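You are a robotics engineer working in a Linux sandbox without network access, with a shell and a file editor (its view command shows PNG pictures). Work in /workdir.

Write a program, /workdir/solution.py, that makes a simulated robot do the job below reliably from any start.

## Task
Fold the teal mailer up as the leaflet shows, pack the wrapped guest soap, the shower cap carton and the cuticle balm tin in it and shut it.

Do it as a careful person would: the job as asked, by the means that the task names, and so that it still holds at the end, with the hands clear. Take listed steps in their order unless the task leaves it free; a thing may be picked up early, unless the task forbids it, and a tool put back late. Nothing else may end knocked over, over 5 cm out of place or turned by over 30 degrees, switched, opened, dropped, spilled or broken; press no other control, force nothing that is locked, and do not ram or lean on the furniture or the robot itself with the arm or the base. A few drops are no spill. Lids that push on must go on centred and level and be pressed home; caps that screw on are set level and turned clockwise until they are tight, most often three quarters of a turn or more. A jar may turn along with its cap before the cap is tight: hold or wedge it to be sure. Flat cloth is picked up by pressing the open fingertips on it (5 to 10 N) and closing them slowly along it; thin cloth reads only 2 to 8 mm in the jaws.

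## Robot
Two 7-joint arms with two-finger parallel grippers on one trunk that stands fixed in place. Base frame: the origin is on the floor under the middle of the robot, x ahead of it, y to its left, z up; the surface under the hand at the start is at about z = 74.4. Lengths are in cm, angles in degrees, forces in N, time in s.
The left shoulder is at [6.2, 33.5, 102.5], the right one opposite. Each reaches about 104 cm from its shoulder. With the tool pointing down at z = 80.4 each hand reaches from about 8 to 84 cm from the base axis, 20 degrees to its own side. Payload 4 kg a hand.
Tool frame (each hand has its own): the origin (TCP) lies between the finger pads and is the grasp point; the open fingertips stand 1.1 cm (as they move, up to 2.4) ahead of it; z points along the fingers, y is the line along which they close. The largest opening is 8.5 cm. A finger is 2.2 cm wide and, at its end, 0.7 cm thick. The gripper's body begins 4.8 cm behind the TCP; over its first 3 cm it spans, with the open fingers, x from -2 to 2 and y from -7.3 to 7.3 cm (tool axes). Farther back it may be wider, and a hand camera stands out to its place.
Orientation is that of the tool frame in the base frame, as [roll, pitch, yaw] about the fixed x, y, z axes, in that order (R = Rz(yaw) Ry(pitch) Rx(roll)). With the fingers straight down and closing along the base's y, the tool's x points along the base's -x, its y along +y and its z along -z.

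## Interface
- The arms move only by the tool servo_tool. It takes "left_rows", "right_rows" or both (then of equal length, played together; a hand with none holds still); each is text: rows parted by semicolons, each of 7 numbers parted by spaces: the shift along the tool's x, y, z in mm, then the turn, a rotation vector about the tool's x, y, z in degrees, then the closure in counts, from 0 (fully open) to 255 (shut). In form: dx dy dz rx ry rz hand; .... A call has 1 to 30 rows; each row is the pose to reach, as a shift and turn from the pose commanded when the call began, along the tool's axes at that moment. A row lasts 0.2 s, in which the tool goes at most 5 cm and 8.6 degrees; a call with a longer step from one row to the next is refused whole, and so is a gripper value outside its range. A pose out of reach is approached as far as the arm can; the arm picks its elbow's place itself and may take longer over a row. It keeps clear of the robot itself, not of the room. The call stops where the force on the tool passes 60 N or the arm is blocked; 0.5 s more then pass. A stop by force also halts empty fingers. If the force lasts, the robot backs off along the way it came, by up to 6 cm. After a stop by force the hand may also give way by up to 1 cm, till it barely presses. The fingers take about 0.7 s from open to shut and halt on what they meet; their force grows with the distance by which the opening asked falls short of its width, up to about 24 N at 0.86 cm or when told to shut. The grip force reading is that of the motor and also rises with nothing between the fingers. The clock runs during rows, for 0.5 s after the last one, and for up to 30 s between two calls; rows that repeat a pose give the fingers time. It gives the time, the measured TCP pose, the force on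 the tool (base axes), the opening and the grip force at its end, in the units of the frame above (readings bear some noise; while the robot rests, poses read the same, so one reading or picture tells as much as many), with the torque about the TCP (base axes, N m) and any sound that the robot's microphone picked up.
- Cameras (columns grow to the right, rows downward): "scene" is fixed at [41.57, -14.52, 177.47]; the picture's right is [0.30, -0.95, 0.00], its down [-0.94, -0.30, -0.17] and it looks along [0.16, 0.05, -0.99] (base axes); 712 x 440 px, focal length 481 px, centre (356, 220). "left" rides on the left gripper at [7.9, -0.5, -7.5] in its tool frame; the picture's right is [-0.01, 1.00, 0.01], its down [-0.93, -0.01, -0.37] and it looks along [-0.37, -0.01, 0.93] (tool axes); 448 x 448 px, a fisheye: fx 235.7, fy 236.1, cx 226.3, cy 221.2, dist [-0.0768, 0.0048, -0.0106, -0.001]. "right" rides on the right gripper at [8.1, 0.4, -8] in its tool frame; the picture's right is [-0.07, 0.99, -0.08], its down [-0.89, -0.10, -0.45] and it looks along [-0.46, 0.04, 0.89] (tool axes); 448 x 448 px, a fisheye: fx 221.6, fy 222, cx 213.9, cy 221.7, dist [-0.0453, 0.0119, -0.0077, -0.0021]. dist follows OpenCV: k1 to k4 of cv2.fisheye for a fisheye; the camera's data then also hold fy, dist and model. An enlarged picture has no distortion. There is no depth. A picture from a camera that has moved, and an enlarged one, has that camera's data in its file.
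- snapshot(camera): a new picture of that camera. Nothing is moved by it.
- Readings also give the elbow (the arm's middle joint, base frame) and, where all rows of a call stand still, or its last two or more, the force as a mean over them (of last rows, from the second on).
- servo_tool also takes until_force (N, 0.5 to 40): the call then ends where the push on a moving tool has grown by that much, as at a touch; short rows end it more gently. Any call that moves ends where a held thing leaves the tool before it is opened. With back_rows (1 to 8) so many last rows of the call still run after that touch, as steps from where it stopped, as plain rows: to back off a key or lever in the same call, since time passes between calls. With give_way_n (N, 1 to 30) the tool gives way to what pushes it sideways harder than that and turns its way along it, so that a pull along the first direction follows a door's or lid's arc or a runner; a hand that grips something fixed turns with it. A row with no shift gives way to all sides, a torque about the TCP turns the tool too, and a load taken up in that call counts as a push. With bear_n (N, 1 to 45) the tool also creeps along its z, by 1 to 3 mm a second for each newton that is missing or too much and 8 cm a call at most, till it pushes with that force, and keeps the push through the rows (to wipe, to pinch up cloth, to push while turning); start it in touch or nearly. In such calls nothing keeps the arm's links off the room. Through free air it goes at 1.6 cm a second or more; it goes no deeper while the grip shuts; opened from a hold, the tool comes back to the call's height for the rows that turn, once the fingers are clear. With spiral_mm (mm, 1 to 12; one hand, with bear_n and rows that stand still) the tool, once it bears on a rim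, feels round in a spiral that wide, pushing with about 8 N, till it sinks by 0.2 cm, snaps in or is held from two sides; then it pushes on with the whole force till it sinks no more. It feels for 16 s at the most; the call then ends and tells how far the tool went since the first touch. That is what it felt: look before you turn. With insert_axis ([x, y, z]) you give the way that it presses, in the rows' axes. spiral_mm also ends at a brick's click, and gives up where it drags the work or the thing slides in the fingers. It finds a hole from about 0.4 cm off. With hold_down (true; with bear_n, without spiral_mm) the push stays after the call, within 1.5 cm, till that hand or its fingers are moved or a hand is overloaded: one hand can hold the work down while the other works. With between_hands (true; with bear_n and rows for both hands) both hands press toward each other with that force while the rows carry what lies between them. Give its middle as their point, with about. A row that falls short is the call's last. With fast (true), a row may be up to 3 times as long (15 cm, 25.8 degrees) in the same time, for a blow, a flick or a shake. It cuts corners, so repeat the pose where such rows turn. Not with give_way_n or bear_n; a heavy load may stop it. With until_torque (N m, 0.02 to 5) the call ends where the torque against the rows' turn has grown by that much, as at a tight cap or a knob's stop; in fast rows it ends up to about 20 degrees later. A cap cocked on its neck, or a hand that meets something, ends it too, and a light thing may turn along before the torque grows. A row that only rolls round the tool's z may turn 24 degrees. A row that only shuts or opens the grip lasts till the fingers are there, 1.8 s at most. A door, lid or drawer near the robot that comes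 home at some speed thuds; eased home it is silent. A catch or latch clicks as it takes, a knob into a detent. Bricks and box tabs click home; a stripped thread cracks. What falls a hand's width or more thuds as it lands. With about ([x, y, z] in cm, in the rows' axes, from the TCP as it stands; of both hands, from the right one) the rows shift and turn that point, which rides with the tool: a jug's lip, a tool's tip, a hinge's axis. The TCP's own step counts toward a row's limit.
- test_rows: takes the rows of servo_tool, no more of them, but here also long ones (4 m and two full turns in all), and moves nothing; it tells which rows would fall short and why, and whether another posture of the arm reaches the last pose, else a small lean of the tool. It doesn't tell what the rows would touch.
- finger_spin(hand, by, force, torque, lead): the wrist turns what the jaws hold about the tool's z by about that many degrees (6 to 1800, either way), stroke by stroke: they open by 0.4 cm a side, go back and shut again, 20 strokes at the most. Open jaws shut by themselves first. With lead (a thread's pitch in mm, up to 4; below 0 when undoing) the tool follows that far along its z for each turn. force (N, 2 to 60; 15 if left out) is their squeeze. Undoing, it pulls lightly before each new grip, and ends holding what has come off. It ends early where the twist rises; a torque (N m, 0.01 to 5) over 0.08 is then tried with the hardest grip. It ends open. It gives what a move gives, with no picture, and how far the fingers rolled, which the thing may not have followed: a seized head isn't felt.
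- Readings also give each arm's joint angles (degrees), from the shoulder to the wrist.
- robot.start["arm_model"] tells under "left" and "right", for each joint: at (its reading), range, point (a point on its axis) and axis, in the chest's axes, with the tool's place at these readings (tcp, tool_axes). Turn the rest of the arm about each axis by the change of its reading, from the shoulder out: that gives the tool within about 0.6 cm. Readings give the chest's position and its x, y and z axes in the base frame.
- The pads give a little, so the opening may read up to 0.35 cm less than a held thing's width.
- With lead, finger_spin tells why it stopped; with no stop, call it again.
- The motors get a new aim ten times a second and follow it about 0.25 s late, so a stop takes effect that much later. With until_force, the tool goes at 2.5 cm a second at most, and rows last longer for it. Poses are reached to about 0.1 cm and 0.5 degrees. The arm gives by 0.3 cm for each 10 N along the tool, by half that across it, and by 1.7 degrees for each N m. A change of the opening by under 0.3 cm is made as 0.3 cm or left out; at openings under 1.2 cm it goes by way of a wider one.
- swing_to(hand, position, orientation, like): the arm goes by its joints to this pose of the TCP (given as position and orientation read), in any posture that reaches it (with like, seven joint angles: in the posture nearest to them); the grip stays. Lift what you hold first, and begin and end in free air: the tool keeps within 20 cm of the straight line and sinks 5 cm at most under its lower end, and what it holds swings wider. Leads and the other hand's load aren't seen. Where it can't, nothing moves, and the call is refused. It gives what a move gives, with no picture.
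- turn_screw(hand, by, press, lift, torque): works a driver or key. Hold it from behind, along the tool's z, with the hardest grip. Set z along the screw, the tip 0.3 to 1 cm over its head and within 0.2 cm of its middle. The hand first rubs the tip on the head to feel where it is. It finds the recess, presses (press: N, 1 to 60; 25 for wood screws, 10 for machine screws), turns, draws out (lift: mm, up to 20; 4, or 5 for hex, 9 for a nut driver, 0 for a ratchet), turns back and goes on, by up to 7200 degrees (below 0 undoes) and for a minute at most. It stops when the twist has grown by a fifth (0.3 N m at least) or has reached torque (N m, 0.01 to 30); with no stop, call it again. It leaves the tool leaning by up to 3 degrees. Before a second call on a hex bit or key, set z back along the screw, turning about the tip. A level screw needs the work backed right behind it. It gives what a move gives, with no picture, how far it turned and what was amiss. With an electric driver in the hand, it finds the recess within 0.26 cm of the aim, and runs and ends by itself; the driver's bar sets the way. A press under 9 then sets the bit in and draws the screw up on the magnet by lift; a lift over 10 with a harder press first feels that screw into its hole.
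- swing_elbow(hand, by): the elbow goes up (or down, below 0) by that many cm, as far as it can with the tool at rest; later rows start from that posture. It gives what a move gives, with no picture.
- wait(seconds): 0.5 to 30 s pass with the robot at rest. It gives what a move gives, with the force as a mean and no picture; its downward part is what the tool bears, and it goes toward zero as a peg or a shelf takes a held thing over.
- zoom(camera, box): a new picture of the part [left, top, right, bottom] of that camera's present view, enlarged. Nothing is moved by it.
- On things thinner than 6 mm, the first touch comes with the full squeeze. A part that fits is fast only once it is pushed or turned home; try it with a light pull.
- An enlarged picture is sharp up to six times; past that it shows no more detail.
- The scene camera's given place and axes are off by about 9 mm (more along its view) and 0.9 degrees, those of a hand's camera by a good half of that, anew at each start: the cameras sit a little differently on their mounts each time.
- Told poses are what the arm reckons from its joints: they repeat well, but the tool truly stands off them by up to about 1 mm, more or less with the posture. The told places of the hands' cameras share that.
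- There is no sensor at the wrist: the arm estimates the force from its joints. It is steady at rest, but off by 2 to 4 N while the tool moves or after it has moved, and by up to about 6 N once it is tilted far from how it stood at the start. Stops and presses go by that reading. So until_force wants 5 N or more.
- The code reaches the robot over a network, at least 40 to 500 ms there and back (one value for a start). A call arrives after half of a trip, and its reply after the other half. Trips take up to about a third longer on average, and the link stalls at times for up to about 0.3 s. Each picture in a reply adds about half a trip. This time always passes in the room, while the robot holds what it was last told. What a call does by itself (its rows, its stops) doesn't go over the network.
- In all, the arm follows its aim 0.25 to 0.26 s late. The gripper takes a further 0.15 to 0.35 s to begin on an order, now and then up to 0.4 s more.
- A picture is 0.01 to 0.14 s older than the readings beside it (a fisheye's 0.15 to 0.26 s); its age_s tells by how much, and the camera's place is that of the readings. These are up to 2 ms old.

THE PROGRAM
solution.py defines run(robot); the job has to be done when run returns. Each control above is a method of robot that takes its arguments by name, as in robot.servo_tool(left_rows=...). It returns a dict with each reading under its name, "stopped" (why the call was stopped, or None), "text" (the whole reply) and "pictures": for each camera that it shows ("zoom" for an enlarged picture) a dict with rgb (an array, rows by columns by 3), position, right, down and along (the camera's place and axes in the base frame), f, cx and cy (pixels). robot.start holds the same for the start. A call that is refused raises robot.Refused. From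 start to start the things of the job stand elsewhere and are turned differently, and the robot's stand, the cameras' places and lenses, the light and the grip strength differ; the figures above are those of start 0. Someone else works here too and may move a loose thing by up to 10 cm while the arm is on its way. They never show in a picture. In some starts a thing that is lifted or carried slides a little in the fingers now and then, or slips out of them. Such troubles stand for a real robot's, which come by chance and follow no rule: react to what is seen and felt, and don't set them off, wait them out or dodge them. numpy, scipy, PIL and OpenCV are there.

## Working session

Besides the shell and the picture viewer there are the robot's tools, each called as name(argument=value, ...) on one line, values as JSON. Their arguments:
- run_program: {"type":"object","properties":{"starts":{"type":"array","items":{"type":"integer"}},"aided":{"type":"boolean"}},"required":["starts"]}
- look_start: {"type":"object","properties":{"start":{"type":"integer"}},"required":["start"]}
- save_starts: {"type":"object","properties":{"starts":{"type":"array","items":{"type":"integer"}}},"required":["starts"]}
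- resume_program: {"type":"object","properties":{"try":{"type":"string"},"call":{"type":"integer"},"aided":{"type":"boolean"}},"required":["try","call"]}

Start 0 reads:
t: 0.0
left_position: [54.0, 5.9, 106.52]
left_orientation: [-180.0, 0.0, 179.8]
left_ft_force: [0.0, 0.0, 0.0]
left_wrist_torque: [0.0, 0.0, 0.0]
left_gripper_width: 8.53
left_grip_force: 0.0
left_joint angles: [18.0, 36.5, -25.3, 54.7, 14.7, 91.5, 141.9]
left_elbow: [29.79, 25.9, 136.51]
right_position: [48.43, -39.84, 106.48]
right_orientation: [-180.0, 0.1, -180.0]
right_ft_force: [0.0, 0.0, 0.0]
right_wrist_torque: [0.0, 0.0, 0.0]
right_gripper_width: 8.53
right_grip_force: 0.0
right_joint angles: [34.2, 25.1, 66.9, 84.8, -23.0, 85.1, -147.3]
right_elbow: [21.71, -23.49, 140.28]
chest position: [-0.01, 0.01, 102.47]
chest axes: [[1.0, 0.0, 0.0], [0.0, 1.0, 0.0], [0.0, 0.0, 1.0]]
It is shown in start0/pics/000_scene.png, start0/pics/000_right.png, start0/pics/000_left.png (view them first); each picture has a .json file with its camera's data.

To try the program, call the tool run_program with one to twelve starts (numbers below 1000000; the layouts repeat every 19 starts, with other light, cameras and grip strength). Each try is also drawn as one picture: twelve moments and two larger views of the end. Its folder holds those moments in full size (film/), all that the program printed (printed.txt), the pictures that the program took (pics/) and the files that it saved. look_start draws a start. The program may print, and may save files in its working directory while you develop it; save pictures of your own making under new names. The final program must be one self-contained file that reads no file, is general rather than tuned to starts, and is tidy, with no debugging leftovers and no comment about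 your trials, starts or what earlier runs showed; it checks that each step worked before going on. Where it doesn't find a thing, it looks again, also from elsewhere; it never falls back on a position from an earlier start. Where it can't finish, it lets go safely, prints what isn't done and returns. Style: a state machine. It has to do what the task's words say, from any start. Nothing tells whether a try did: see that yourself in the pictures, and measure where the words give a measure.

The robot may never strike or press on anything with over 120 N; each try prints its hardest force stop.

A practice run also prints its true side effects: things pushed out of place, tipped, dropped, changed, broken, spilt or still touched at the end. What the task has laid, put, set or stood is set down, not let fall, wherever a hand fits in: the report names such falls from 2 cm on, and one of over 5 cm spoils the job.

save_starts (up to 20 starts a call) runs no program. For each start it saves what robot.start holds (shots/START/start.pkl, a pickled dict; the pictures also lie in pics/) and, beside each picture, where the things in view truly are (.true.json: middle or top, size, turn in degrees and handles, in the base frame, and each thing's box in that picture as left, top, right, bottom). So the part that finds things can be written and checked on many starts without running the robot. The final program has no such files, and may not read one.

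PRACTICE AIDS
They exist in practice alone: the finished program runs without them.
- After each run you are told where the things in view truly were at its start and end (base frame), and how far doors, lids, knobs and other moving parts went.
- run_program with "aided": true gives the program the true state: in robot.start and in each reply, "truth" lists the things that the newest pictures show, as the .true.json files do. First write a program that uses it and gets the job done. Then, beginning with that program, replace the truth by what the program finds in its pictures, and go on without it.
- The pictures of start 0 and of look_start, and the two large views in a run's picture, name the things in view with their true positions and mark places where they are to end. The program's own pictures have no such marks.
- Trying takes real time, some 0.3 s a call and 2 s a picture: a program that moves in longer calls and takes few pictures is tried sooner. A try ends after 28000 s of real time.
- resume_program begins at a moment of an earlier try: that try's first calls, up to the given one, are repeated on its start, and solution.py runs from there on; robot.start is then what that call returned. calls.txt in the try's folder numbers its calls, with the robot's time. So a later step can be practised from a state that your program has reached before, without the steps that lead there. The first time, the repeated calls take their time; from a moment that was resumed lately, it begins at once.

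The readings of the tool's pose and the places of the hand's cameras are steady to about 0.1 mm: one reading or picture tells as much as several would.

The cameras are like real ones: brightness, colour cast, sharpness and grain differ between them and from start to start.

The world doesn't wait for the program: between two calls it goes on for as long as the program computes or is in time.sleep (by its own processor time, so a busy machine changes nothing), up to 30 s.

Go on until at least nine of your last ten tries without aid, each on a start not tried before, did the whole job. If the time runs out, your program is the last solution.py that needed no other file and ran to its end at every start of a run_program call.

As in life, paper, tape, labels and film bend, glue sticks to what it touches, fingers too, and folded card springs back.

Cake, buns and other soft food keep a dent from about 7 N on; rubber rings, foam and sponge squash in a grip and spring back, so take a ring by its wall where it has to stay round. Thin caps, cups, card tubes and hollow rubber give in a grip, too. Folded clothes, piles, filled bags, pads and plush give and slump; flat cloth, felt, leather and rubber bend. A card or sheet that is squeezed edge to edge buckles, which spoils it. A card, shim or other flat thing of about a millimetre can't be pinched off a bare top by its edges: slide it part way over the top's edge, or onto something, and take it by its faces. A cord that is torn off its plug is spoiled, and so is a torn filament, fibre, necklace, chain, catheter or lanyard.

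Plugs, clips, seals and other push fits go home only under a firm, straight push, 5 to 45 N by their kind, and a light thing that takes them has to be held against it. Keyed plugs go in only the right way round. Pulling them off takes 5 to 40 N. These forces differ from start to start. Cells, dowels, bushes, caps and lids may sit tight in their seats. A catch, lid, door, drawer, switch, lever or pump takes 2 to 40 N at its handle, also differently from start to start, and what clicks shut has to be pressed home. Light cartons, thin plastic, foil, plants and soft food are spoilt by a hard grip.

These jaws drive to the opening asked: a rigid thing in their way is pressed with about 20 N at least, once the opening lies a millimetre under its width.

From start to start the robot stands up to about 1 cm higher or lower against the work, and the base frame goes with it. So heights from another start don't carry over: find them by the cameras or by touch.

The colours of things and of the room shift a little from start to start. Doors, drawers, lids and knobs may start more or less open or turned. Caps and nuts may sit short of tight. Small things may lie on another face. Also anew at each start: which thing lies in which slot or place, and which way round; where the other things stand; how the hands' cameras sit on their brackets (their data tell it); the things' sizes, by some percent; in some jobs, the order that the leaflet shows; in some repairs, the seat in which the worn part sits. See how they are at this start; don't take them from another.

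```bash
cd /workdir; ls -laR . | head -50; cat start0/pics/*.json; nproc; free -g; python3 -c "import cv2, numpy, scipy; print(cv2.__version__, numpy.__version__, scipy.__version__)"
```

```text
.:
total 16
drwxr-xr-x  4 agent agent 4096 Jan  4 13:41 .
drwxr-xr-x 22 root  root  4096 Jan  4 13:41 ..
drwxr-xr-x  2 agent agent 4096 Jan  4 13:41 pics
drwxr-xr-x  3 agent agent 4096 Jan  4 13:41 start0

./pics:
total 8
drwxr-xr-x 2 agent agent 4096 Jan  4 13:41 .
drwxr-xr-x 4 agent agent 4096 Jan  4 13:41 ..

./start0:
total 12
drwxr-xr-x 3 agent agent 4096 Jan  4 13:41 .
drwxr-xr-x 4 agent agent 4096 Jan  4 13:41 ..
drwxr-xr-x 2 agent agent 4096 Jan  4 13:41 pics

./start0/pics:
total 1104
drwxr-xr-x 2 agent agent   4096 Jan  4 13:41 .
drwxr-xr-x 3 agent agent   4096 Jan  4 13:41 ..
-rw-r--r-- 1 agent agent    274 Jan  1  1970 000_left.json
-rw-r--r-- 1 agent agent 278189 Jan  1  1970 000_left.png
-rw-r--r-- 1 agent agent    271 Jan  1  1970 000_right.json
-rw-r--r-- 1 agent agent 299556 Jan  1  1970 000_right.png
-rw-r--r-- 1 agent agent    197 Jan  1  1970 000_scene.json
-rw-r--r-- 1 agent agent 524838 Jan  1  1970 000_scene.png
{"position": [46.22, 5.53, 114.02], "right": [0.0125, 0.9999, -0.0099], "down": [0.9295, -0.0079, 0.3687], "along": [0.3686, -0.0138, -0.9295], "f": 235.7, "cx": 226.3, "cy": 221.2, "fy": 236.1, "dist": [-0.0768, 0.0048, -0.0106, -0.001], "model": "fisheye", "age_s": 0.224}{"position": [40.5, -39.3, 114.36], "right": [0.0664, 0.9948, 0.0771], "down": [0.8855, -0.0943, 0.455], "along": [0.4599, 0.038, -0.8871], "f": 221.6, "cx": 213.9, "cy": 221.7, "fy": 222.0, "dist": [-0.0453, 0.0119, -0.0077, -0.0021], "model": "fisheye", "age_s": 0.213}{"position": [41.57, -14.52, 177.47], "right": [0.3017, -0.9534, 0.0], "down": [-0.9399, -0.2974, -0.1678], "along":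 [0.1599, 0.0506, -0.9858], "f": 481.3, "cx": 356.0, "cy": 220.0, "age_s": 0.098}2
               total        used        free      shared  buff/cache   available
Mem:               3           0           3           0           0           3
Swap:              0           0           0
4.12.0 2.3.5 1.16.1
```

View /workdir/start0/pics/000_scene.png

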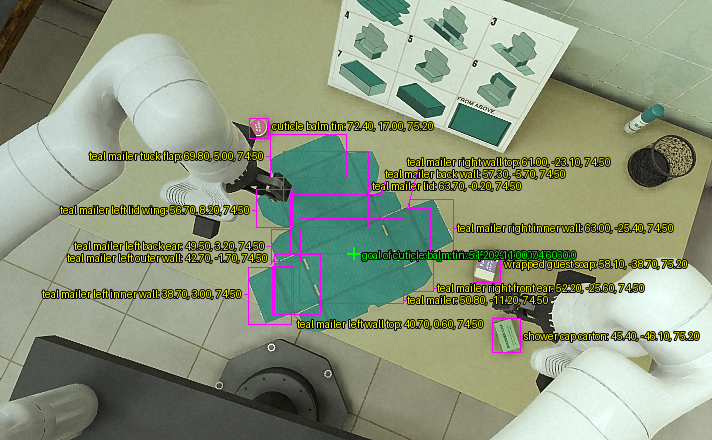

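View /workdir/start0/pics/000_right.png

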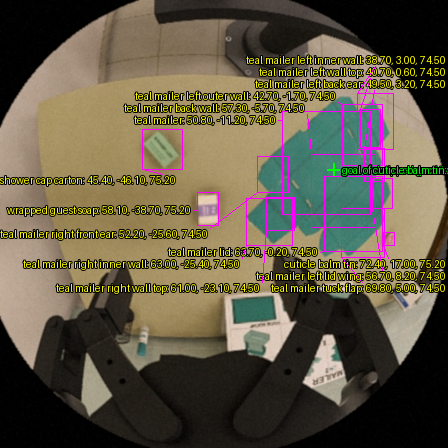

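View /workdir/start0/pics/000_left.png

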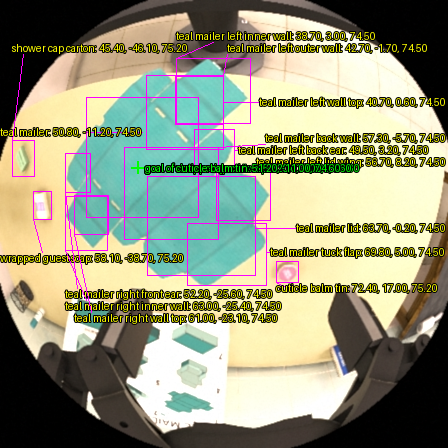

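save_starts(starts=[0,1,2,3,4,5,6,7,8,9,10,11,12,13,14,15,16,17,18])

```text
shots/0: start.pkl, pics/000_scene.true.json, pics/000_right.true.json, pics/000_left.true.json
shots/1: start.pkl, pics/000_scene.true.json, pics/000_right.true.json, pics/000_left.true.json
shots/2: start.pkl, pics/000_scene.true.json, pics/000_right.true.json, pics/000_left.true.json
shots/3: start.pkl, pics/000_scene.true.json, pics/000_right.true.json, pics/000_left.true.json
shots/4: start.pkl, pics/000_scene.true.json, pics/000_right.true.json, pics/000_left.true.json
shots/5: start.pkl, pics/000_scene.true.json, pics/000_right.true.json, pics/000_left.true.json
shots/6: start.pkl, pics/000_scene.true.json, pics/000_right.true.json, pics/000_left.true.json
shots/7: start.pkl, pics/000_scene.true.json, pics/000_right.true.json, pics/000_left.true.json
shots/8: start.pkl, pics/000_scene.true.json, pics/000_right.true.json, pics/000_left.true.json
shots/9: start.pkl, pics/000_scene.true.json, pics/000_right.true.json, pics/000_left.true.json
shots/10: start.pkl, pics/000_scene.true.json, pics/000_right.true.json, pics/000_left.true.json
shots/11: start.pkl, pics/000_scene.true.json, pics/000_right.true.json, pics/000_left.true.json
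shots/12: start.pkl, pics/000_scene.true.json, pics/000_right.true.json, pics/000_left.true.json
shots/13: start.pkl, pics/000_scene.true.json, pics/000_right.true.json, pics/000_left.true.json
shots/14: start.pkl, pics/000_scene.true.json, pics/000_right.true.json, pics/000_left.true.json
shots/15: start.pkl, pics/000_scene.true.json, pics/000_right.true.json, pics/000_left.true.json
shots/16: start.pkl, pics/000_scene.true.json, pics/000_right.true.json, pics/000_left.true.json
shots/17: start.pkl, pics/000_scene.true.json, pics/000_right.true.json, pics/000_left.true.json
shots/18: start.pkl, pics/000_scene.true.json, pics/000_right.true.json, pics/000_left.true.json
```

```bash
cd /workdir; ls shots/0/pics; cat shots/0/pics/000_scene.true.json; python3 -c "
import pickle
s=pickle.load(open('shots/0/start.pkl','rb'))
for k,v in s.items():
    if k!='pictures': print(k,':',v)
print({k:{a:(b if a!='rgb' else b.shape) for a,b in v.items()} for k,v in s['pictures'].items()})
"
```

```text
000_left.json
000_left.png
000_left.true.json
000_right.json
000_right.png
000_right.true.json
000_scene.json
000_scene.png
000_scene.true.json
{"time_s": 0.0, "things": [{"name": "teal mailer", "centre": [50.8, -11.2, 74.5], "size": [19.1, 11.2, 0.2], "yaw": -49.0, "tilt": 0, "foot_top_z": [74.4, 74.6], "box": [299, 218, 403, 303]}, {"name": "wrapped guest soap", "centre": [58.1, -38.7, 75.2], "size": [6.2, 3.9, 1.7], "yaw": 179.0, "tilt": 0, "foot_top_z": [74.4, 76.1], "box": [473, 249, 500, 282]}, {"name": "teal mailer inside", "top": [51.2, -11.0, 74.6], "size": [15.2, 8.6], "yaw": -49.0}, {"name": "shower cap carton", "centre": [45.4, -46.1, 75.2], "size": [6.0, 3.6, 1.7], "yaw": 33.0, "tilt": 0, "foot_top_z": [74.4, 76.1], "box": [492, 318, 520, 352]}, {"name": "cuticle balm tin",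 "centre": [72.4, 17.0, 75.2], "size": [4.1, 4.1, 1.6], "yaw": -150.0, "tilt": 0, "foot_top_z": [74.4, 76.0], "box": [249, 118, 268, 138]}, {"name": "teal mailer left lid wing", "centre": [56.7, 8.2, 74.5], "handles": [[56.2, 10.5, 74.5]], "moves": "turns", "axis": [0.76, 0.65, 0.0], "pivot": [57.9, 6.4, 74.5], "now": 0.0, "shut_open": [90.0, 0.0], "box": [256, 189, 292, 227]}, {"name": "teal mailer left back ear", "centre": [49.5, 3.2, 74.5], "handles": [[47.9, 4.4, 74.5]], "moves": "turns", "axis": [0.76, 0.65, 0.0], "pivot": [51.2, 1.4, 74.5], "now": 0.0, "shut_open": [90.0, 0.0], "box": [271, 229, 300, 261]}, {"name": "teal mailer lid", "centre": [63.7, -0.2, 74.5], "moves": "turns", "axis": [0.65, -0.76, 0.0], "pivot": [59.5, -3.8, 74.5], "now": -0.0, "shut_open": [90.0, 0.0], "box": [283, 151, 368, 227]}, {"name": "teal mailer back wall", "centre": [57.3, -5.7, 74.5], "moves": "turns", "axis": [0.65, -0.76, 0.0], "pivot": [55.1, -7.6, 74.5], "now": -0.0, "shut_open": [90.0, 0.0], "box": [290, 194, 381, 253]}, {"name": "teal mailer left outer wall", "centre": [42.7, -1.7, 74.5], "moves": "turns", "axis": [0.76, 0.65, 0.0], "pivot": [44.6, -4.0, 74.5], "now": -0.0, "shut_open": [90.0, 0.0], "box": [274, 254, 320, 314]}, {"name": "teal mailer left wall top", "centre": [40.7, 0.6, 74.5], "moves": "turns", "axis": [0.76, 0.65, 0.0], "pivot": [40.8, 0.4, 74.5], "now": -0.0, "shut_open": [90.0, 0.0], "box": [272, 266, 293, 314]}, {"name": "teal mailer right front ear", "centre": [52.2, -25.6, 74.5], "handles": [[53.8, -26.8, 74.5]], "moves": "turns", "axis": [-0.76, -0.65, 0.0], "pivot": [50.4, -23.9, 74.5], "now": -0.0, "shut_open": [90.0, 0.0], "box": [403, 259, 433, 291]}, {"name": "teal mailer left inner wall", "centre": [38.7, 3.0, 74.5], "handles": [[37.3, 4.6, 74.5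]], "moves": "turns", "axis": [0.76, 0.65, 0.0], "pivot": [40.5, 0.8, 74.5], "now": -0.0, "shut_open": [90.0, 0.0], "box": [248, 267, 291, 324]}, {"name": "teal mailer tuck flap", "centre": [69.8, 5.0, 74.5], "handles": [[71.2, 6.2, 74.5]], "moves": "turns", "axis": [0.65, -0.76, 0.0], "pivot": [67.8, 3.3, 74.5], "now": -0.0, "shut_open": [90.0, 0.0], "box": [270, 134, 346, 177]}, {"name": "teal mailer right inner wall", "centre": [63.0, -25.4, 74.5], "handles": [[64.4, -27.0, 74.5]], "moves": "turns", "axis": [-0.76, -0.65, 0.0], "pivot": [61.2, -23.3, 74.5], "now": 0.0, "shut_open": [90.0, 0.0], "box": [409, 199, 453, 253]}, {"name": "teal mailer right wall top", "centre": [61.0, -23.1, 74.5], "moves": "turns", "axis": [-0.76, -0.65, 0.0], "pivot": [60.9, -22.9, 74.5], "now": 0.0, "shut_open": [90.0, 0.0], "box": [407, 208, 430, 254]}]}stopped : None
text : t: 0.0
left_position: [54.0, 5.9, 106.52]
left_orientation: [-180.0, 0.0, 179.8]
left_ft_force: [0.0, 0.0, 0.0]
left_wrist_torque: [0.0, 0.0, 0.0]
left_gripper_width: 8.53
left_grip_force: 0.0
left_joint angles: [18.0, 36.5, -25.3, 54.7, 14.7, 91.5, 141.9]
left_elbow: [29.79, 25.9, 136.51]
right_position: [48.43, -39.84, 106.48]
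right_orientation: [-180.0, 0.1, -180.0]
right_ft_force: [0.0, 0.0, 0.0]
right_wrist_torque: [0.0, 0.0, 0.0]
right_gripper_width: 8.53
right_grip_force: 0.0
right_joint angles: [34.2, 25.1, 66.9, 84.8, -23.0, 85.1, -147.3]
right_elbow: [21.71, -23.49, 140.28]
chest position: [-0.01, 0.01, 102.47]
chest axes: [[1.0, 0.0, 0.0], [0.0, 1.0, 0.0], [0.0, 0.0, 1.0]]
t : 0.0
left_position : [54.0, 5.9, 106.52]
left_orientation : [-180.0, 0.0, 179.8]
left_ft_force : [0.0, 0.0, 0.0]
left_wrist_torque : [0.0, 0.0, 0.0]
left_gripper_width : 8.53
left_grip_force : 0.0
left_joint angles : [18.0, 36.5, -25.3, 54.7, 14.7, 91.5, 141.9]
left_elbow : [29.79, 25.9, 136.51]
right_position : [48.43, -39.84, 106.48]
right_orientation : [-180.0, 0.1, -180.0]
right_ft_force : [0.0, 0.0, 0.0]
right_wrist_torque : [0.0, 0.0, 0.0]
right_gripper_width : 8.53
right_grip_force : 0.0
right_joint angles : [34.2, 25.1, 66.9, 84.8, -23.0, 85.1, -147.3]
right_elbow : [21.71, -23.49, 140.28]
chest position : [-0.01, 0.01, 102.47]
chest axes : [[1.0, 0.0, 0.0], [0.0, 1.0, 0.0], [0.0, 0.0, 1.0]]
arm_model : {'left': {'at': [17.96, 36.46, -25.28, 54.7, 14.71, 91.51, 141.85], 'range': [[-175.0, 175.0], [-126.0, 126.0], [-175.0, 175.0], [2.0, 145.0], [-175.0, 175.0], [-117.0, 117.0], [-175.0, 175.0]], 'point': [[6.0, 33.0, -12.84], [6.17, 33.51, 0.0], [18.26, 30.26, 16.92], [29.76, 25.93, 34.0], [45.72, 12.51, 34.71], [54.01, 5.93, 34.99], [53.99, 5.92, 18.24]], 'axis': [[0.0, 0.0, -1.0], [0.3083, 0.9513, 0.0], [0.5654, -0.1832, 0.8042], [0.6055, 0.7543, -0.2538], [0.7838, -0.6204, 0.0262], [0.6206, 0.7841, 0.0001], [-0.0001, 0.0002, -1.0]], 'slides': [False, False, False, False, False, False, False], 'tcp': [53.99, 5.92, 4.04], 'tool_axes': [[-1.0, 0.0038, 0.0001], [0.0038, 1.0, 0.0002], [-0.0001, 0.0002, -1.0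]]}, 'right': {'at': [34.18, 25.06, 66.9, 84.84, -23.03, 85.11, -147.32], 'range': [[-175.0, 175.0], [-126.0, 126.0], [-175.0, 175.0], [2.0, 145.0], [-175.0, 175.0], [-117.0, 117.0], [-175.0, 175.0]], 'point': [[6.0, -33.0, -12.84], [6.3, -33.44, 0.0], [14.03, -28.97, 19.06], [21.7, -23.46, 37.87], [39.49, -34.16, 35.87], [48.38, -39.84, 34.98], [48.41, -39.83, 18.23]], 'axis': [[0.0, 0.0, 1.0], [-0.5618, 0.8273, 0.0], [-0.3504, -0.2379, -0.9059], [0.469, 0.7926, -0.3896], [-0.8389, 0.5377, 0.084], [0.5396, 0.8419, 0.0002], [-0.0011, 0.0004, 1.0]], 'slides': [False, False, False, False, False, False, False], 'tcp': [48.43, -39.84, 4.03], 'tool_axes': [[-1.0, -0.0005, -0.0011], [-0.0005, 1.0, -0.0004], [0.0011, -0.0004, -1.0]]}}
{'scene': {'position': array([ 41.57, -14.52, 177.47]), 'right': array([ 0.3017, -0.9534,  0.    ]), 'down': array([-0.9399, -0.2974, -0.1678]), 'along': array([ 0.1599,  0.0506, -0.9858]), 'f': 481.3, 'cx': 356.0, 'cy': 220.0, 'age_s': 0.098, 'rgb': (440, 712, 3)}, 'right': {'position': array([ 40.5 , -39.3 , 114.36]), 'right': array([0.0664, 0.9948, 0.0771]), 'down': array([ 0.8855, -0.0943,  0.455 ]), 'along': array([ 0.4599,  0.038 , -0.8871]), 'f': 221.6, 'cx': 213.9, 'cy': 221.7, 'fy': 222.0, 'dist': array([-0.0453,  0.0119, -0.0077, -0.0021]), 'model': 'fisheye', 'age_s': 0.213, 'rgb': (448, 448, 3)}, 'left': {'position': array([ 46.22,   5.53, 114.02]), 'right': array([ 0.0125,  0.9999, -0.0099]), 'down': array([ 0.9295, -0.0079,  0.3687]), 'along': array([ 0.3686, -0.0138, -0.9295]), 'f': 235.7, 'cx': 226.3, 'cy': 221.2, 'fy': 236.1, 'dist': array([-0.0768,  0.0048, -0.0106, -0.001 ]), 'model': 'fisheye', 'age_s': 0.224, 'rgb': (448, 448, 3)}}
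```

```bash
cd /workdir; mkdir -p dev; python3 -c "
import cv2, numpy as np
ims=[cv2.imread(f'shots/{i}/pics/000_scene.png') for i in range(19)]
for i,m in enumerate(ims): cv2.putText(m,str(i),(10,30),0,1,(0,0,255),2)
ims.append(ims[0]*0)
for n,k in enumerate([0,10]):
  a=[cv2.resize(m,None,fx=.75,fy=.75,interpolation=cv2.INTER_AREA) for m in ims[k:k+10]]
  a+= [a[0]*0]*2
  cv2.imwrite(f'dev/all{n}.png',np.vstack([np.hstack(a[r*3:r*3+3]) for r in range(4)]))
"
python3 -c "
import json,pickle
for i in range(19):
    T={}
    for c in ['scene','left','right']:
        for t in json.load(open(f'shots/{i}/pics/000_{c}.true.json'))['things']: T[t['name']]=t
    s=pickle.load(open(f'shots/{i}/start.pkl','rb'))
    print(i,[ (T[n].get('centre',T[n].get('top')),T[n]['size'],T[n]['yaw']) if n in T else None for n in ['teal mailer','wrapped guest soap','shower cap carton','cuticle balm tin']], [n for n in T if 'mailer' not in n and n not in ['wrapped guest soap','shower cap carton','cuticle balm tin']])
"
```

```text
0 [([50.8, -11.2, 74.5], [19.1, 11.2, 0.2], -49.0), ([58.1, -38.7, 75.2], [6.2, 3.9, 1.7], 179.0), ([45.4, -46.1, 75.2], [6.0, 3.6, 1.7], 33.0), ([72.4, 17.0, 75.2], [4.1, 4.1, 1.6], -150.0)] []
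1 [([52.4, -5.7, 73.8], [19.1, 11.2, 0.2], 156.0), ([32.3, -37.4, 74.6], [6.3, 4.0, 1.8], -119.0), ([67.2, 17.6, 74.5], [6.0, 3.6, 1.7], 81.0), ([52.2, -43.2, 74.6], [4.0, 4.0, 1.8], -55.0)] []
2 [([68.5, -1.9, 73.1], [19.1, 11.2, 0.2], 133.0), ([53.3, -34.7, 73.8], [7.1, 4.5, 1.7], 179.0), ([60.3, 30.6, 73.8], [6.0, 3.6, 1.7], 62.0), ([80.7, -24.3, 73.8], [3.8, 3.8, 1.6], 155.0)] []
3 [([48.8, -3.0, 75.0], [19.1, 11.2, 0.2], -126.0), ([53.7, -35.9, 75.7], [6.3, 4.0, 1.8], 97.0), ([58.2, 28.8, 75.7], [6.0, 3.6, 1.7], -92.0), ([63.2, -33.4, 75.7], [4.2, 4.2, 1.6], -25.0)] []
4 [([58.2, 1.6, 73.2], [19.1, 11.2, 0.2], -34.0), ([56.1, 39.6, 73.9], [6.9, 4.4, 1.6], 126.0), ([60.8, -29.9, 74.0], [6.0, 3.6, 1.7], -18.0), ([53.5, -23.3, 74.0], [3.7, 3.7, 1.8], 1.0)] []
5 [([61.3, -22.9, 75.1], [19.1, 11.2, 0.2], -35.0), ([53.7, -47.9, 75.8], [7.1, 4.5, 1.7], -69.0), ([60.9, 14.2, 75.8], [6.0, 3.6, 1.7], 152.0), ([70.8, -43.8, 75.9], [3.7, 3.7, 1.8], -10.0)] []
6 [([56.0, -7.1, 73.6], [19.1, 11.2, 0.2], -78.0), ([54.3, 27.2, 74.3], [6.6, 4.2, 1.6], -136.0), ([45.9, -25.2, 74.4], [6.0, 3.6, 1.7], 34.0), ([66.8, -30.1, 74.3], [3.9, 3.9, 1.6], 128.0)] []
7 [([56.6, -16.2, 74.1], [19.1, 11.2, 0.2], -91.0), ([75.6, -42.4, 74.8], [7.1, 4.5, 1.6], -45.0), ([46.5, -42.2, 74.8], [6.0, 3.6, 1.7], 121.0), ([61.9, 12.1, 74.8], [4.1, 4.1, 1.6], 59.0)] []
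8 [([37.1, -28.1, 74.2], [19.1, 11.2, 0.2], -84.0), ([39.7, -50.3, 75.1], [6.2, 4.0, 1.7], 2.0), ([53.0, -44.3, 74.9], [6.0, 3.6, 1.7], -80.0), ([44.0, -3.6, 74.9], [4.2, 4.2, 1.6], 104.0)] []
9 [([61.8, 7.1, 73.6], [19.1, 11.2, 0.2], 66.0), ([48.1, 44.5, 74.4], [6.3, 4.0, 1.7], 78.0), ([68.3, -17.2, 74.4], [6.0, 3.6, 1.7], -52.0), ([48.5, -18.8, 74.4], [4.1, 4.1, 1.7], 29.0)] []
10 [([53.0, -24.0, 74.2], [19.1, 11.2, 0.2], -118.0), ([53.0, -57.9, 74.9], [6.7, 4.3, 1.7], -144.0), ([67.5, -48.5, 74.9], [6.0, 3.6, 1.7], -130.0), ([62.0, 13.7, 74.9], [3.8, 3.8, 1.7], 164.0)] []
11 [([54.1, 19.3, 73.7], [19.1, 11.2, 0.2], -167.0), ([67.3, -11.0, 74.4], [6.6, 4.2, 1.7], 120.0), ([59.7, -22.9, 74.4], [6.0, 3.6, 1.7], -63.0), ([44.4, 49.1, 74.5], [4.0, 4.0, 1.8], -136.0)] []
12 [([45.1, -14.1, 74.4], [19.1, 11.2, 0.2], -63.0), ([53.9, -43.1, 75.1], [7.0, 4.5, 1.6], -35.0), ([65.5, 21.5, 75.2], [6.0, 3.6, 1.7], 11.0), ([32.0, -32.8, 75.2], [4.0, 4.0, 1.8], -9.0)] []
13 [([45.4, 8.3, 73.9], [19.1, 11.2, 0.2], 107.0), ([57.8, -25.5, 74.8], [6.8, 4.3, 1.8], 178.0), ([64.7, -23.1, 74.7], [6.0, 3.6, 1.7], 91.0), ([57.5, 25.7, 74.7], [4.0, 4.0, 1.8], 90.0)] []
14 [([63.0, -6.5, 73.2], [19.1, 11.2, 0.2], 99.0), ([70.1, -31.1, 74.0], [6.3, 4.0, 1.7], -158.0), ([36.2, -32.0, 74.0], [6.0, 3.6, 1.7], -172.0), ([44.4, 24.1, 73.9], [3.7, 3.7, 1.6], 91.0)] []
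15 [([59.2, -15.1, 74.8], [19.1, 11.2, 0.2], 66.0), ([68.8, -43.9, 75.6], [6.1, 3.9, 1.7], 60.0), ([63.1, 22.0, 75.6], [6.0, 3.6, 1.7], -161.0), ([40.6, -33.6, 75.5], [3.9, 3.9, 1.6], 76.0)] []
16 [([45.1, -15.7, 74.7], [19.1, 11.2, 0.2], -101.0), ([54.5, -44.8, 75.4], [6.6, 4.2, 1.7], 97.0), ([75.4, 9.3, 75.5], [6.0, 3.6, 1.7], -5.0), ([47.7, -49.4, 75.5], [4.1, 4.1, 1.8], 177.0)] []
17 [([51.9, 2.8, 74.9], [19.1, 11.2, 0.2], -97.0), ([64.2, -23.4, 75.7], [7.0, 4.5, 1.8], -145.0), ([40.5, -25.9, 75.7], [6.0, 3.6, 1.7], -27.0), ([47.4, 33.3, 75.6], [3.7, 3.7, 1.6], -134.0)] []
18 [([60.6, -19.2, 74.4], [19.1, 11.2, 0.2], -25.0), ([52.1, 15.3, 75.2], [6.9, 4.4, 1.7], 66.0), ([51.5, -38.9, 75.2], [6.0, 3.6, 1.7], 119.0), ([65.8, -45.3, 75.2], [4.1, 4.1, 1.8], 115.0)] []
```

View /workdir/dev/all0.png

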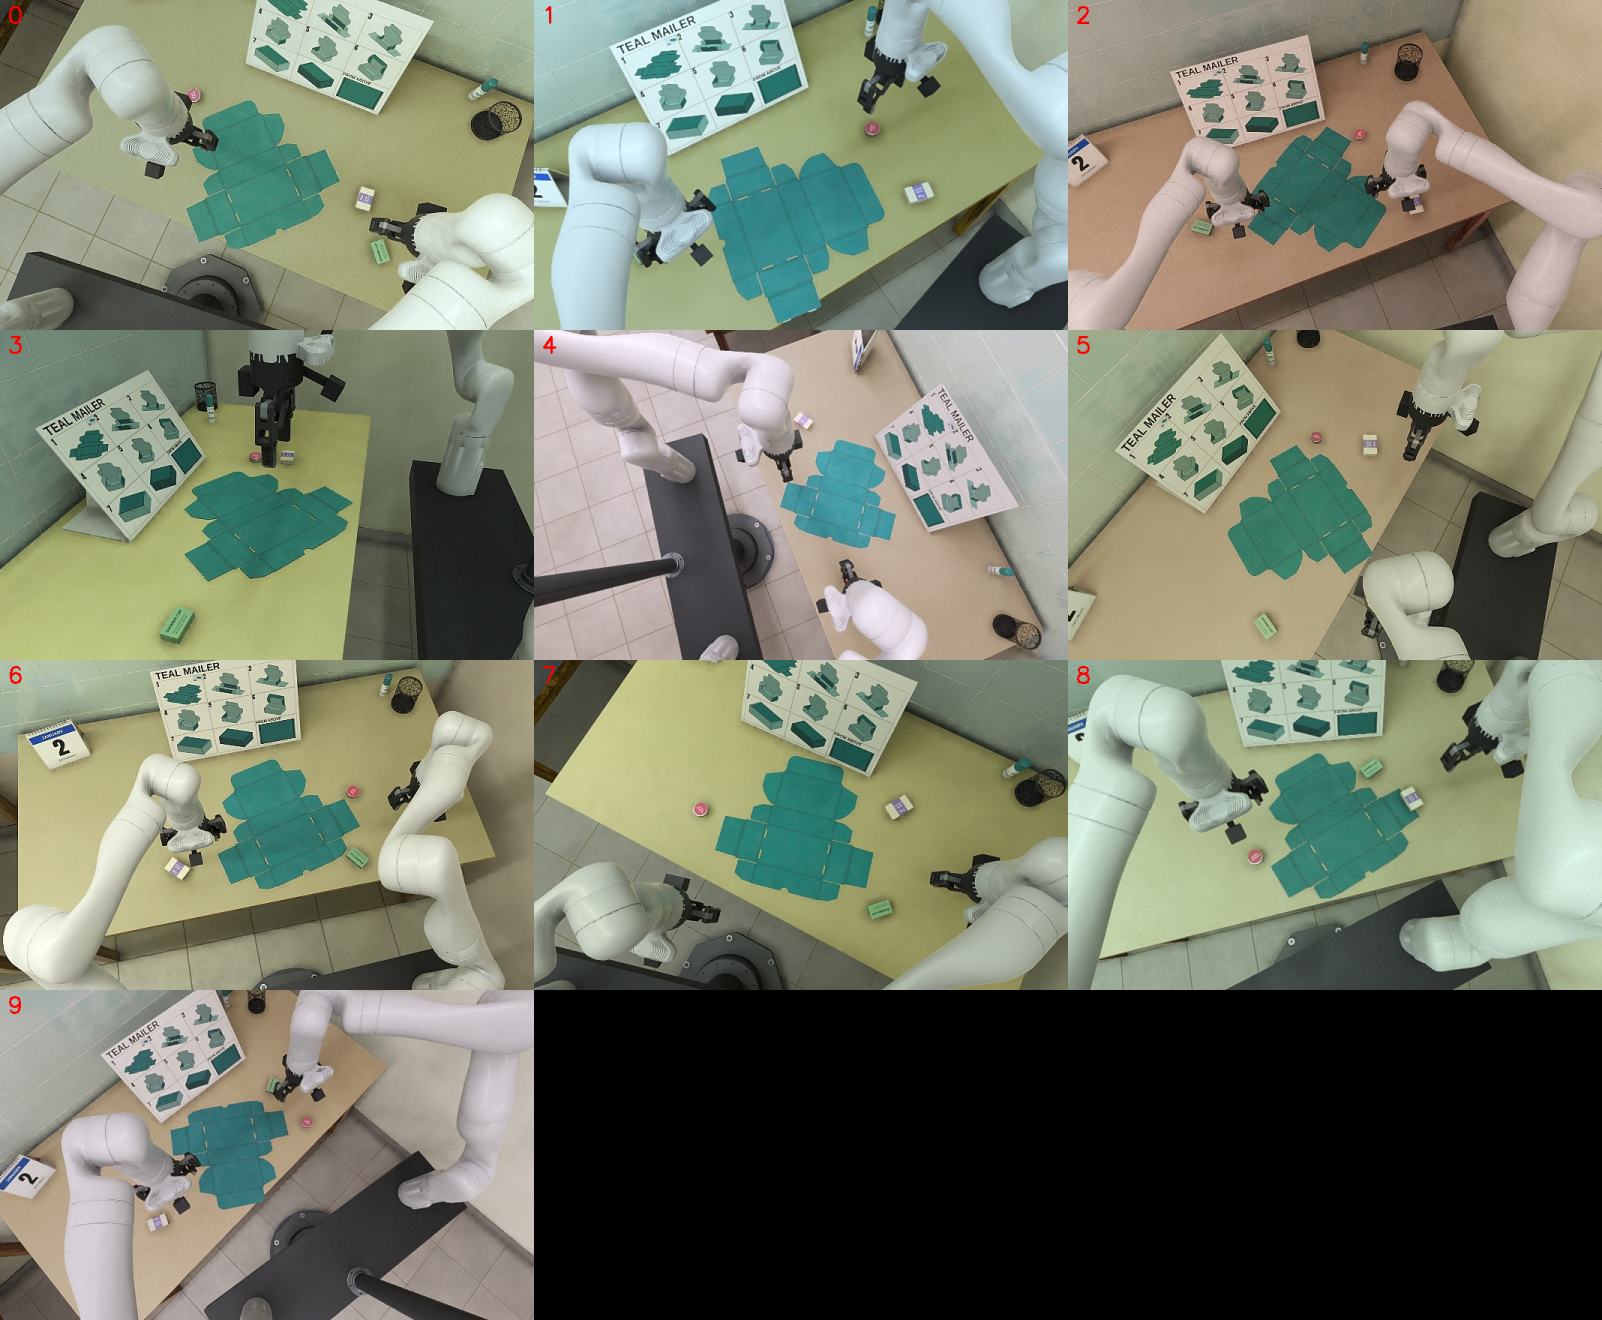

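View /workdir/dev/all1.png

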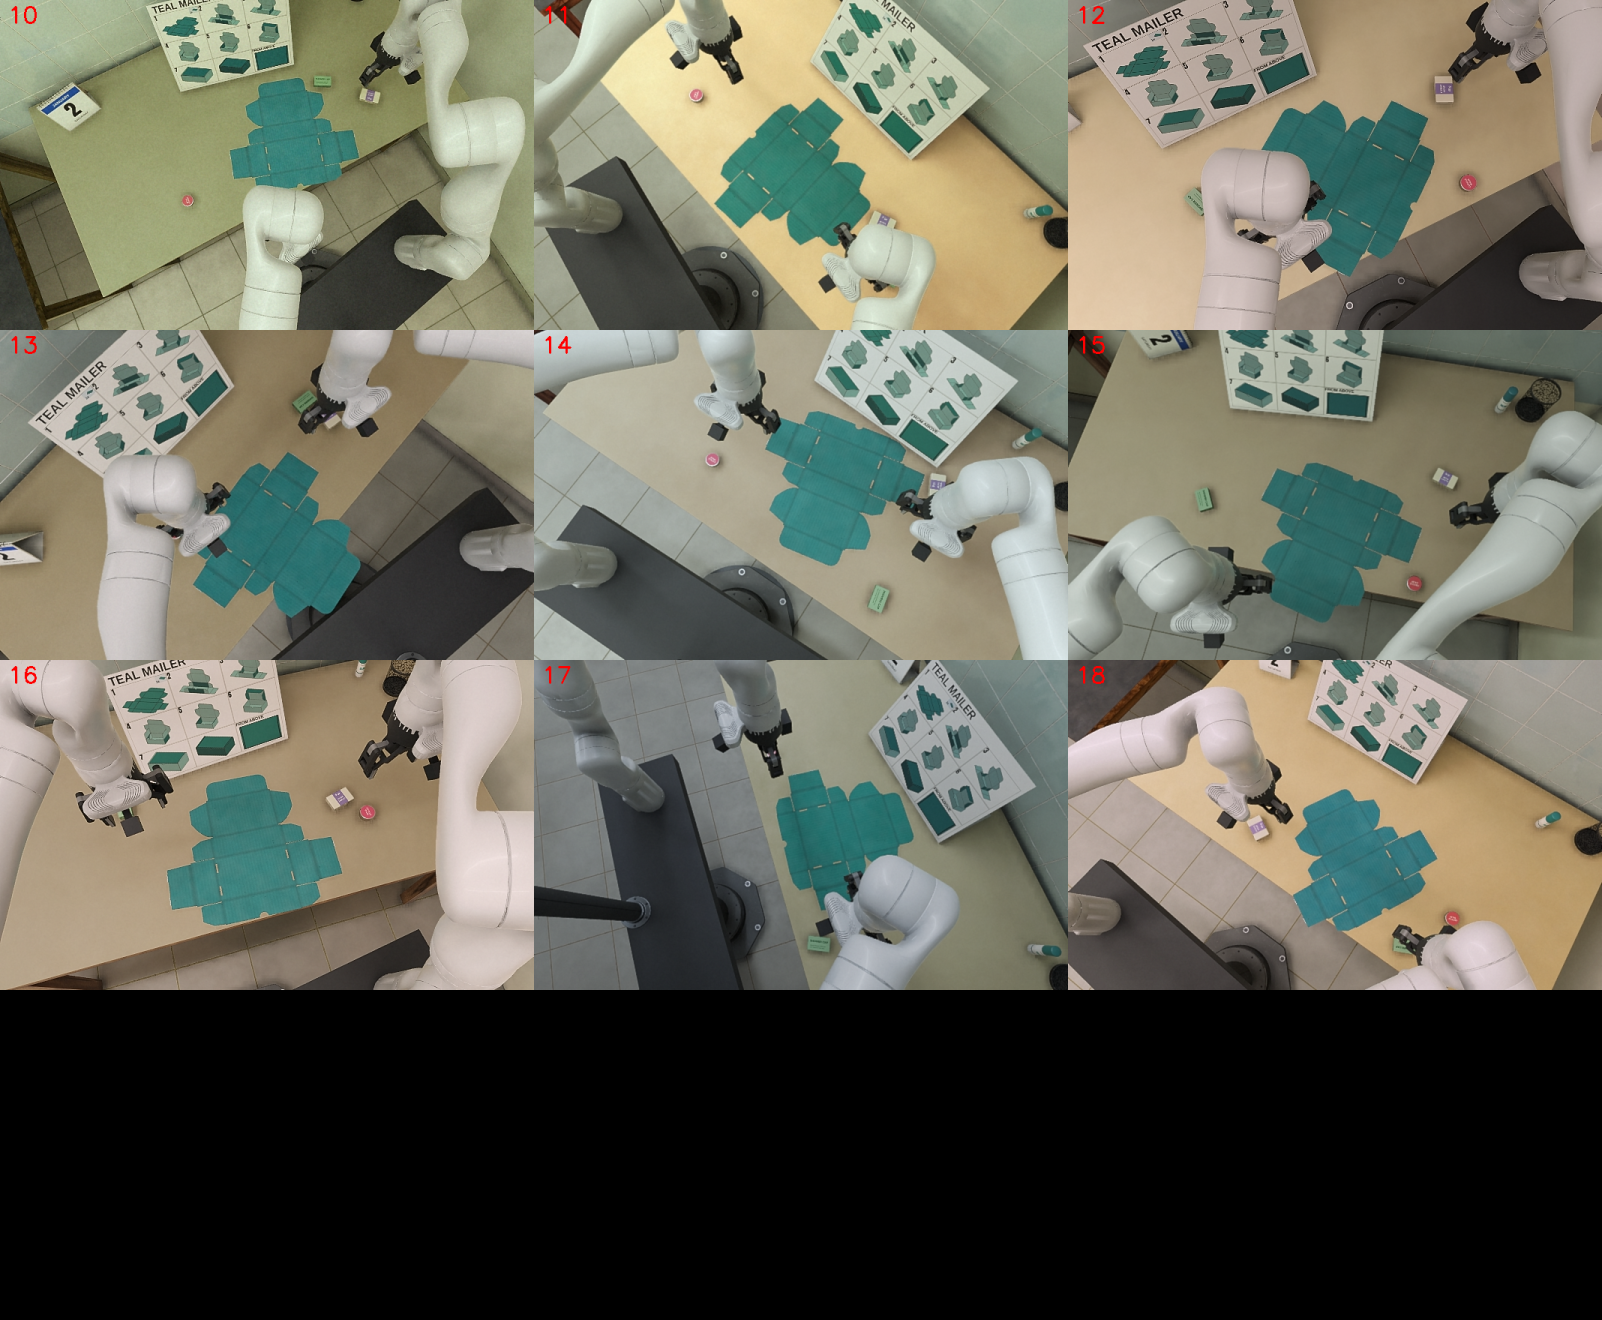

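```bash
cd /workdir; cat > solution.py <<'EOF'
import json
def run(robot):
    for t in robot.start['truth']: print(t)
    for box in [(100,0,380,210),(110,40,200,130),(180,10,270,100),(250,0,340,80),(130,85,220,165),(210,60,290,140),(280,30,360,110),(160,130,250,210),(230,100,310,180),(290,70,370,150),(220,180,480,440)]:
        r=robot.zoom(camera='scene',box=list(box))
        print(r['text'])
EOF
```

```text
(no output)
```

run_program(starts=[1], aided=true)

```text
start 1: the program ran to its end; ended at 2 s after 11 calls; force stops 0; side effects: none; picture: runs/002_start1/film.png
truly, at the start (base frame, cm): teal mailer middle [52.4, -5.7, 73.8], turned 156.0 degrees; wrapped guest soap middle [32.3, -37.4, 74.6], turned -119.0 degrees; teal mailer inside top [52.3, -6.0, 73.9], turned 156.0 degrees; shower cap carton middle [67.2, 17.6, 74.5], turned 81.0 degrees; cuticle balm tin middle [52.2, -43.2, 74.6], turned -55.0 degrees; teal mailer right front ear middle [45.0, 6.7, 73.8], turned to -0.0 degrees (shut 90.0, open 0.0); teal mailer front wall middle [55.9, 2.1, 73.8], turned to 0.0 degrees (shut 90.0, open 0.0); teal mailer tuck flap middle [42.3, -28.5, 73.8], turned to -0.0 degrees (shut 90.0, open 0.0); teal mailer right outer wall middle [41.0, -0.6, 73.8], turned to -0.0 degrees (shut 90.0, open 0.0); teal mailer left lid wing middle [55.5, -25.7, 73.8], turned to 0.0 degrees (shut 90.0, open 0.0); teal mailer right wall top middle [38.2, 0.7, 73.8], turned to -0.0 degrees (shut 90.0, open 0.0); teal mailer lid middle [45.6, -21.1, 73.8], turned to -0.0 degrees (shut 90.0, open 0.0); teal mailer left front ear middle [66.6, -2.8, 73.8], turned to -0.0 degrees (shut 90.0, open 0.0); teal mailer right inner wall middle [35.3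, 1.9, 73.8], turned to -0.0 degrees (shut 90.0, open 0.0); teal mailer left outer wall middle [63.9, -10.7, 73.8], turned to -0.0 degrees (shut 90.0, open 0.0); teal mailer right back ear middle [38.3, -8.5, 73.8], turned to 0.0 degrees (shut 90.0, open 0.0)
truly, at the end (base frame, cm): teal mailer middle [52.4, -5.7, 73.8], turned 156.0 degrees; wrapped guest soap middle [32.3, -37.4, 74.6], turned -119.0 degrees; teal mailer inside top [52.3, -6.0, 73.9], turned 156.0 degrees; shower cap carton middle [67.2, 17.6, 74.5], turned 81.0 degrees; cuticle balm tin middle [52.2, -43.2, 74.6], turned -55.0 degrees; teal mailer right front ear middle [45.0, 6.7, 73.8], turned to -0.0 degrees (shut 90.0, open 0.0); teal mailer front wall middle [55.9, 2.1, 73.8], turned to 0.0 degrees (shut 90.0, open 0.0); teal mailer tuck flap middle [42.3, -28.5, 73.8], turned to -0.0 degrees (shut 90.0, open 0.0); teal mailer right outer wall middle [41.0, -0.6, 73.8], turned to -0.0 degrees (shut 90.0, open 0.0); teal mailer left lid wing middle [55.5, -25.7, 73.8], turned to 0.0 degrees (shut 90.0, open 0.0); teal mailer right wall top middle [38.2, 0.7, 73.8], turned to -0.0 degrees (shut 90.0, open 0.0); teal mailer lid middle [45.6, -21.1, 73.8], turned to -0.0 degrees (shut 90.0, open 0.0); teal mailer left front ear middle [66.6, -2.8, 73.8], turned to -0.0 degrees (shut 90.0, open 0.0); teal mailer right inner wall middle [35.3, 1.9, 73.8], turned to -0.0 degrees (shut 90.0, open 0.0); teal mailer left outer wall middle [63.9, -10.7, 73.8], turned to -0.0 degrees (shut 90.0, open 0.0); teal mailer right back ear middle [38.3, -8.5, 73.8], turned to 0.0 degrees (shut 90.0, open 0.0)
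truly, parts that move: teal mailer right front ear turns from 90 (shut) to 0 (open) degrees: -0 at the start, -0 to -0 on the way, -0 at the end; teal mailer front wall turns from 90 (shut) to 0 (open) degrees: 0 at the start, 0 to 0 on the way, 0 at the end; teal mailer tuck flap turns from 90 (shut) to 0 (open) degrees: -0 at the start, -0 to -0 on the way, -0 at the end; teal mailer right outer wall turns from 90 (shut) to 0 (open) degrees: -0 at the start, -0 to -0 on the way, -0 at the end; teal mailer left lid wing turns from 90 (shut) to 0 (open) degrees: 0 at the start, 0 to 0 on the way, 0 at the end; teal mailer right wall top turns from 90 (shut) to 0 (open) degrees: -0 at the start, -0 to -0 on the way, -0 at the end; teal mailer lid turns from 90 (shut) to 0 (open) degrees: -0 at the start, -0 to -0 on the way, -0 at the end; teal mailer left front ear turns from 90 (shut) to 0 (open) degrees: -0 at the start, -0 to -0 on the way, -0 at the end
': [90.0, 0.0]}
{'name': 'teal mailer front wall', 'centre': [55.9, 2.1, 73.8], 'moves': 'turns', 'axis': [0.91, -0.41, 0.0], 'pivot': [54.7, -0.5, 73.8], 'now': 0.0, 'shut_open': [90.0, 0.0]}
{'name': 'teal mailer tuck flap', 'centre': [42.3, -28.5, 73.8], 'handles': [[41.6, -30.1, 73.8]], 'moves': 'turns', 'axis': [-0.91, 0.41, 0.0], 'pivot': [43.4, -26.1, 73.8], 'now': -0.0, 'shut_open': [90.0, 0.0]}
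{'name': 'teal mailer right outer wall', 'centre': [41.0, -0.6, 73.8], 'moves': 'turns', 'axis': [0.41, 0.91, 0.0], 'pivot': [43.7, -1.8, 73.8], 'now': -0.0, 'shut_open': [90.0, 0.0]}
{'name': 'teal mailer left lid wing', 'centre': [55.5, -25.7, 73.8], 'handles': [[56.9, -27.6, 73.8]], 'moves': 'turns', 'axis': [-0.41, -0.91, 0.0], 'pivot': [53.6, -24.6, 73.8], 'now': 0.0, 'shut_open': [90.0, 0.0]}
{'name': 'teal mailer right wall top', 'centre': [38.2, 0.7, 73.8], 'moves': 'turns', 'axis': [0.41, 0.91, 0.0], 'pivot': [38.4, 0.6, 73.8], 'now': -0.0, 'shut_open': [90.0, 0.0]}
{'name': 'teal mailer lid', 'centre': [45.6, -21.1, 73.8], 'moves': 'turns', 'axis': [-0.91, 0.41, 0.0], 'pivot': [47.8, -16.1, 73.8], 'now': -0.0, 'shut_open': [90.0, 0.0]}
{'name': 'teal mailer left front ear', 'centre': [66.6, -2.8, 73.8], 'handles': [[68.2, -4.0, 73.8]], 'moves': 'turns', 'axis': [-0.41, -0.91, 0.0], 'pivot': [64.4, -1.6, 73.8], 'now': -0.0, 'shut_open': [90.0, 0.0]}
{'name': 'teal mailer right inner wall', 'centre': [35.3, 1.9, 73.8], 'handles': [[33.4, 2.8, 73.8]], 'moves': 'turns', 'axis': [0.41, 0.91, 0.0], 'pivot': [37.9, 0.8, 73.8], 'now': -0.0, 'shut_open': [90.0, 0.0]}
{'name': 'teal mailer left outer wall', 'centre': [63.9, -10.7, 73.8], 'moves': 'turns', 'axis': [-0.41, -0.91, 0.0], 'pivot': [61.2, -9.6, 73.8], 'now': -0.0, 'shut_open': [90.0, 0.0]}
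{'name': 'teal mailer right back ear', 'centre': [38.3, -8.5, 73.8], 'handles': [[36.7, -7.4, 73.8]], 'moves': 'turns', 'axis': [0.41, 0.91, 0.0], 'pivot': [40.4, -9.7, 73.8], 'now': 0.0, 'shut_open': [90.0, 0.0]}
2.10 times; it has an f, cx and cy of its own
4.89 times; it has an f, cx and cy of its own
4.89 times; it has an f, cx and cy of its own
5.50 times; it has an f, cx and cy of its own
5.50 times; it has an f, cx and cy of its own
5.50 times; it has an f, cx and cy of its own
5.50 times; it has an f, cx and cy of its own
5.50 times; it has an f, cx and cy of its own
5.50 times; it has an f, cx and cy of its own
5.50 times; it has an f, cx and cy of its own
1.69 times; it has an f, cx and cy of its own
```

```bash
cd /workdir; ls -R runs/002_start1 | head -60; cat runs/002_start1/calls.txt; python3 -c "
import cv2,glob,numpy as np
f=sorted(glob.glob('runs/002_start1/pics/*zoom*.png'))
a=[cv2.imread(x) for x in f]; print([x.shape for x in a])
a=[cv2.resize(x,(500,500)) for x in a]
cv2.imwrite('dev/leaf.png',np.vstack([np.hstack(a[1+r*3:4+r*3]) for r in range(3)]))
"
```

```text
runs/002_start1:
calls.txt
film
film.png
pics
printed.txt
solution.py

runs/002_start1/film:
00_0s.png
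01_0s.png
02_0s.png
03_0s.png
04_0s.png
05_0s.png
06_2s.png
07_2s.png
08_2s.png
09_2s.png
10_2s.png
11_2s.png

runs/002_start1/pics:
000_left.json
000_left.png
000_right.json
000_right.png
000_scene.json
000_scene.png
001_zoom.json
001_zoom.png
002_zoom.json
002_zoom.png
003_zoom.json
003_zoom.png
004_zoom.json
004_zoom.png
005_zoom.json
005_zoom.png
006_zoom.json
006_zoom.png
007_zoom.json
007_zoom.png
008_zoom.json
008_zoom.png
009_zoom.json
009_zoom.png
010_zoom.json
010_zoom.png
011_zoom.json
011_zoom.png
1 0.1 s zoom
2 0.3 s zoom
3 0.5 s zoom
4 0.8 s zoom
5 1.0 s zoom
6 1.2 s zoom
7 1.4 s zoom
8 1.7 s zoom
9 1.9 s zoom
10 2.1 s zoom
11 2.3 s zoom
[(440, 712, 3), (440, 712, 3), (440, 712, 3), (440, 712, 3), (440, 712, 3), (440, 712, 3), (440, 712, 3), (440, 712, 3), (440, 712, 3), (440, 712, 3), (440, 712, 3)]
```

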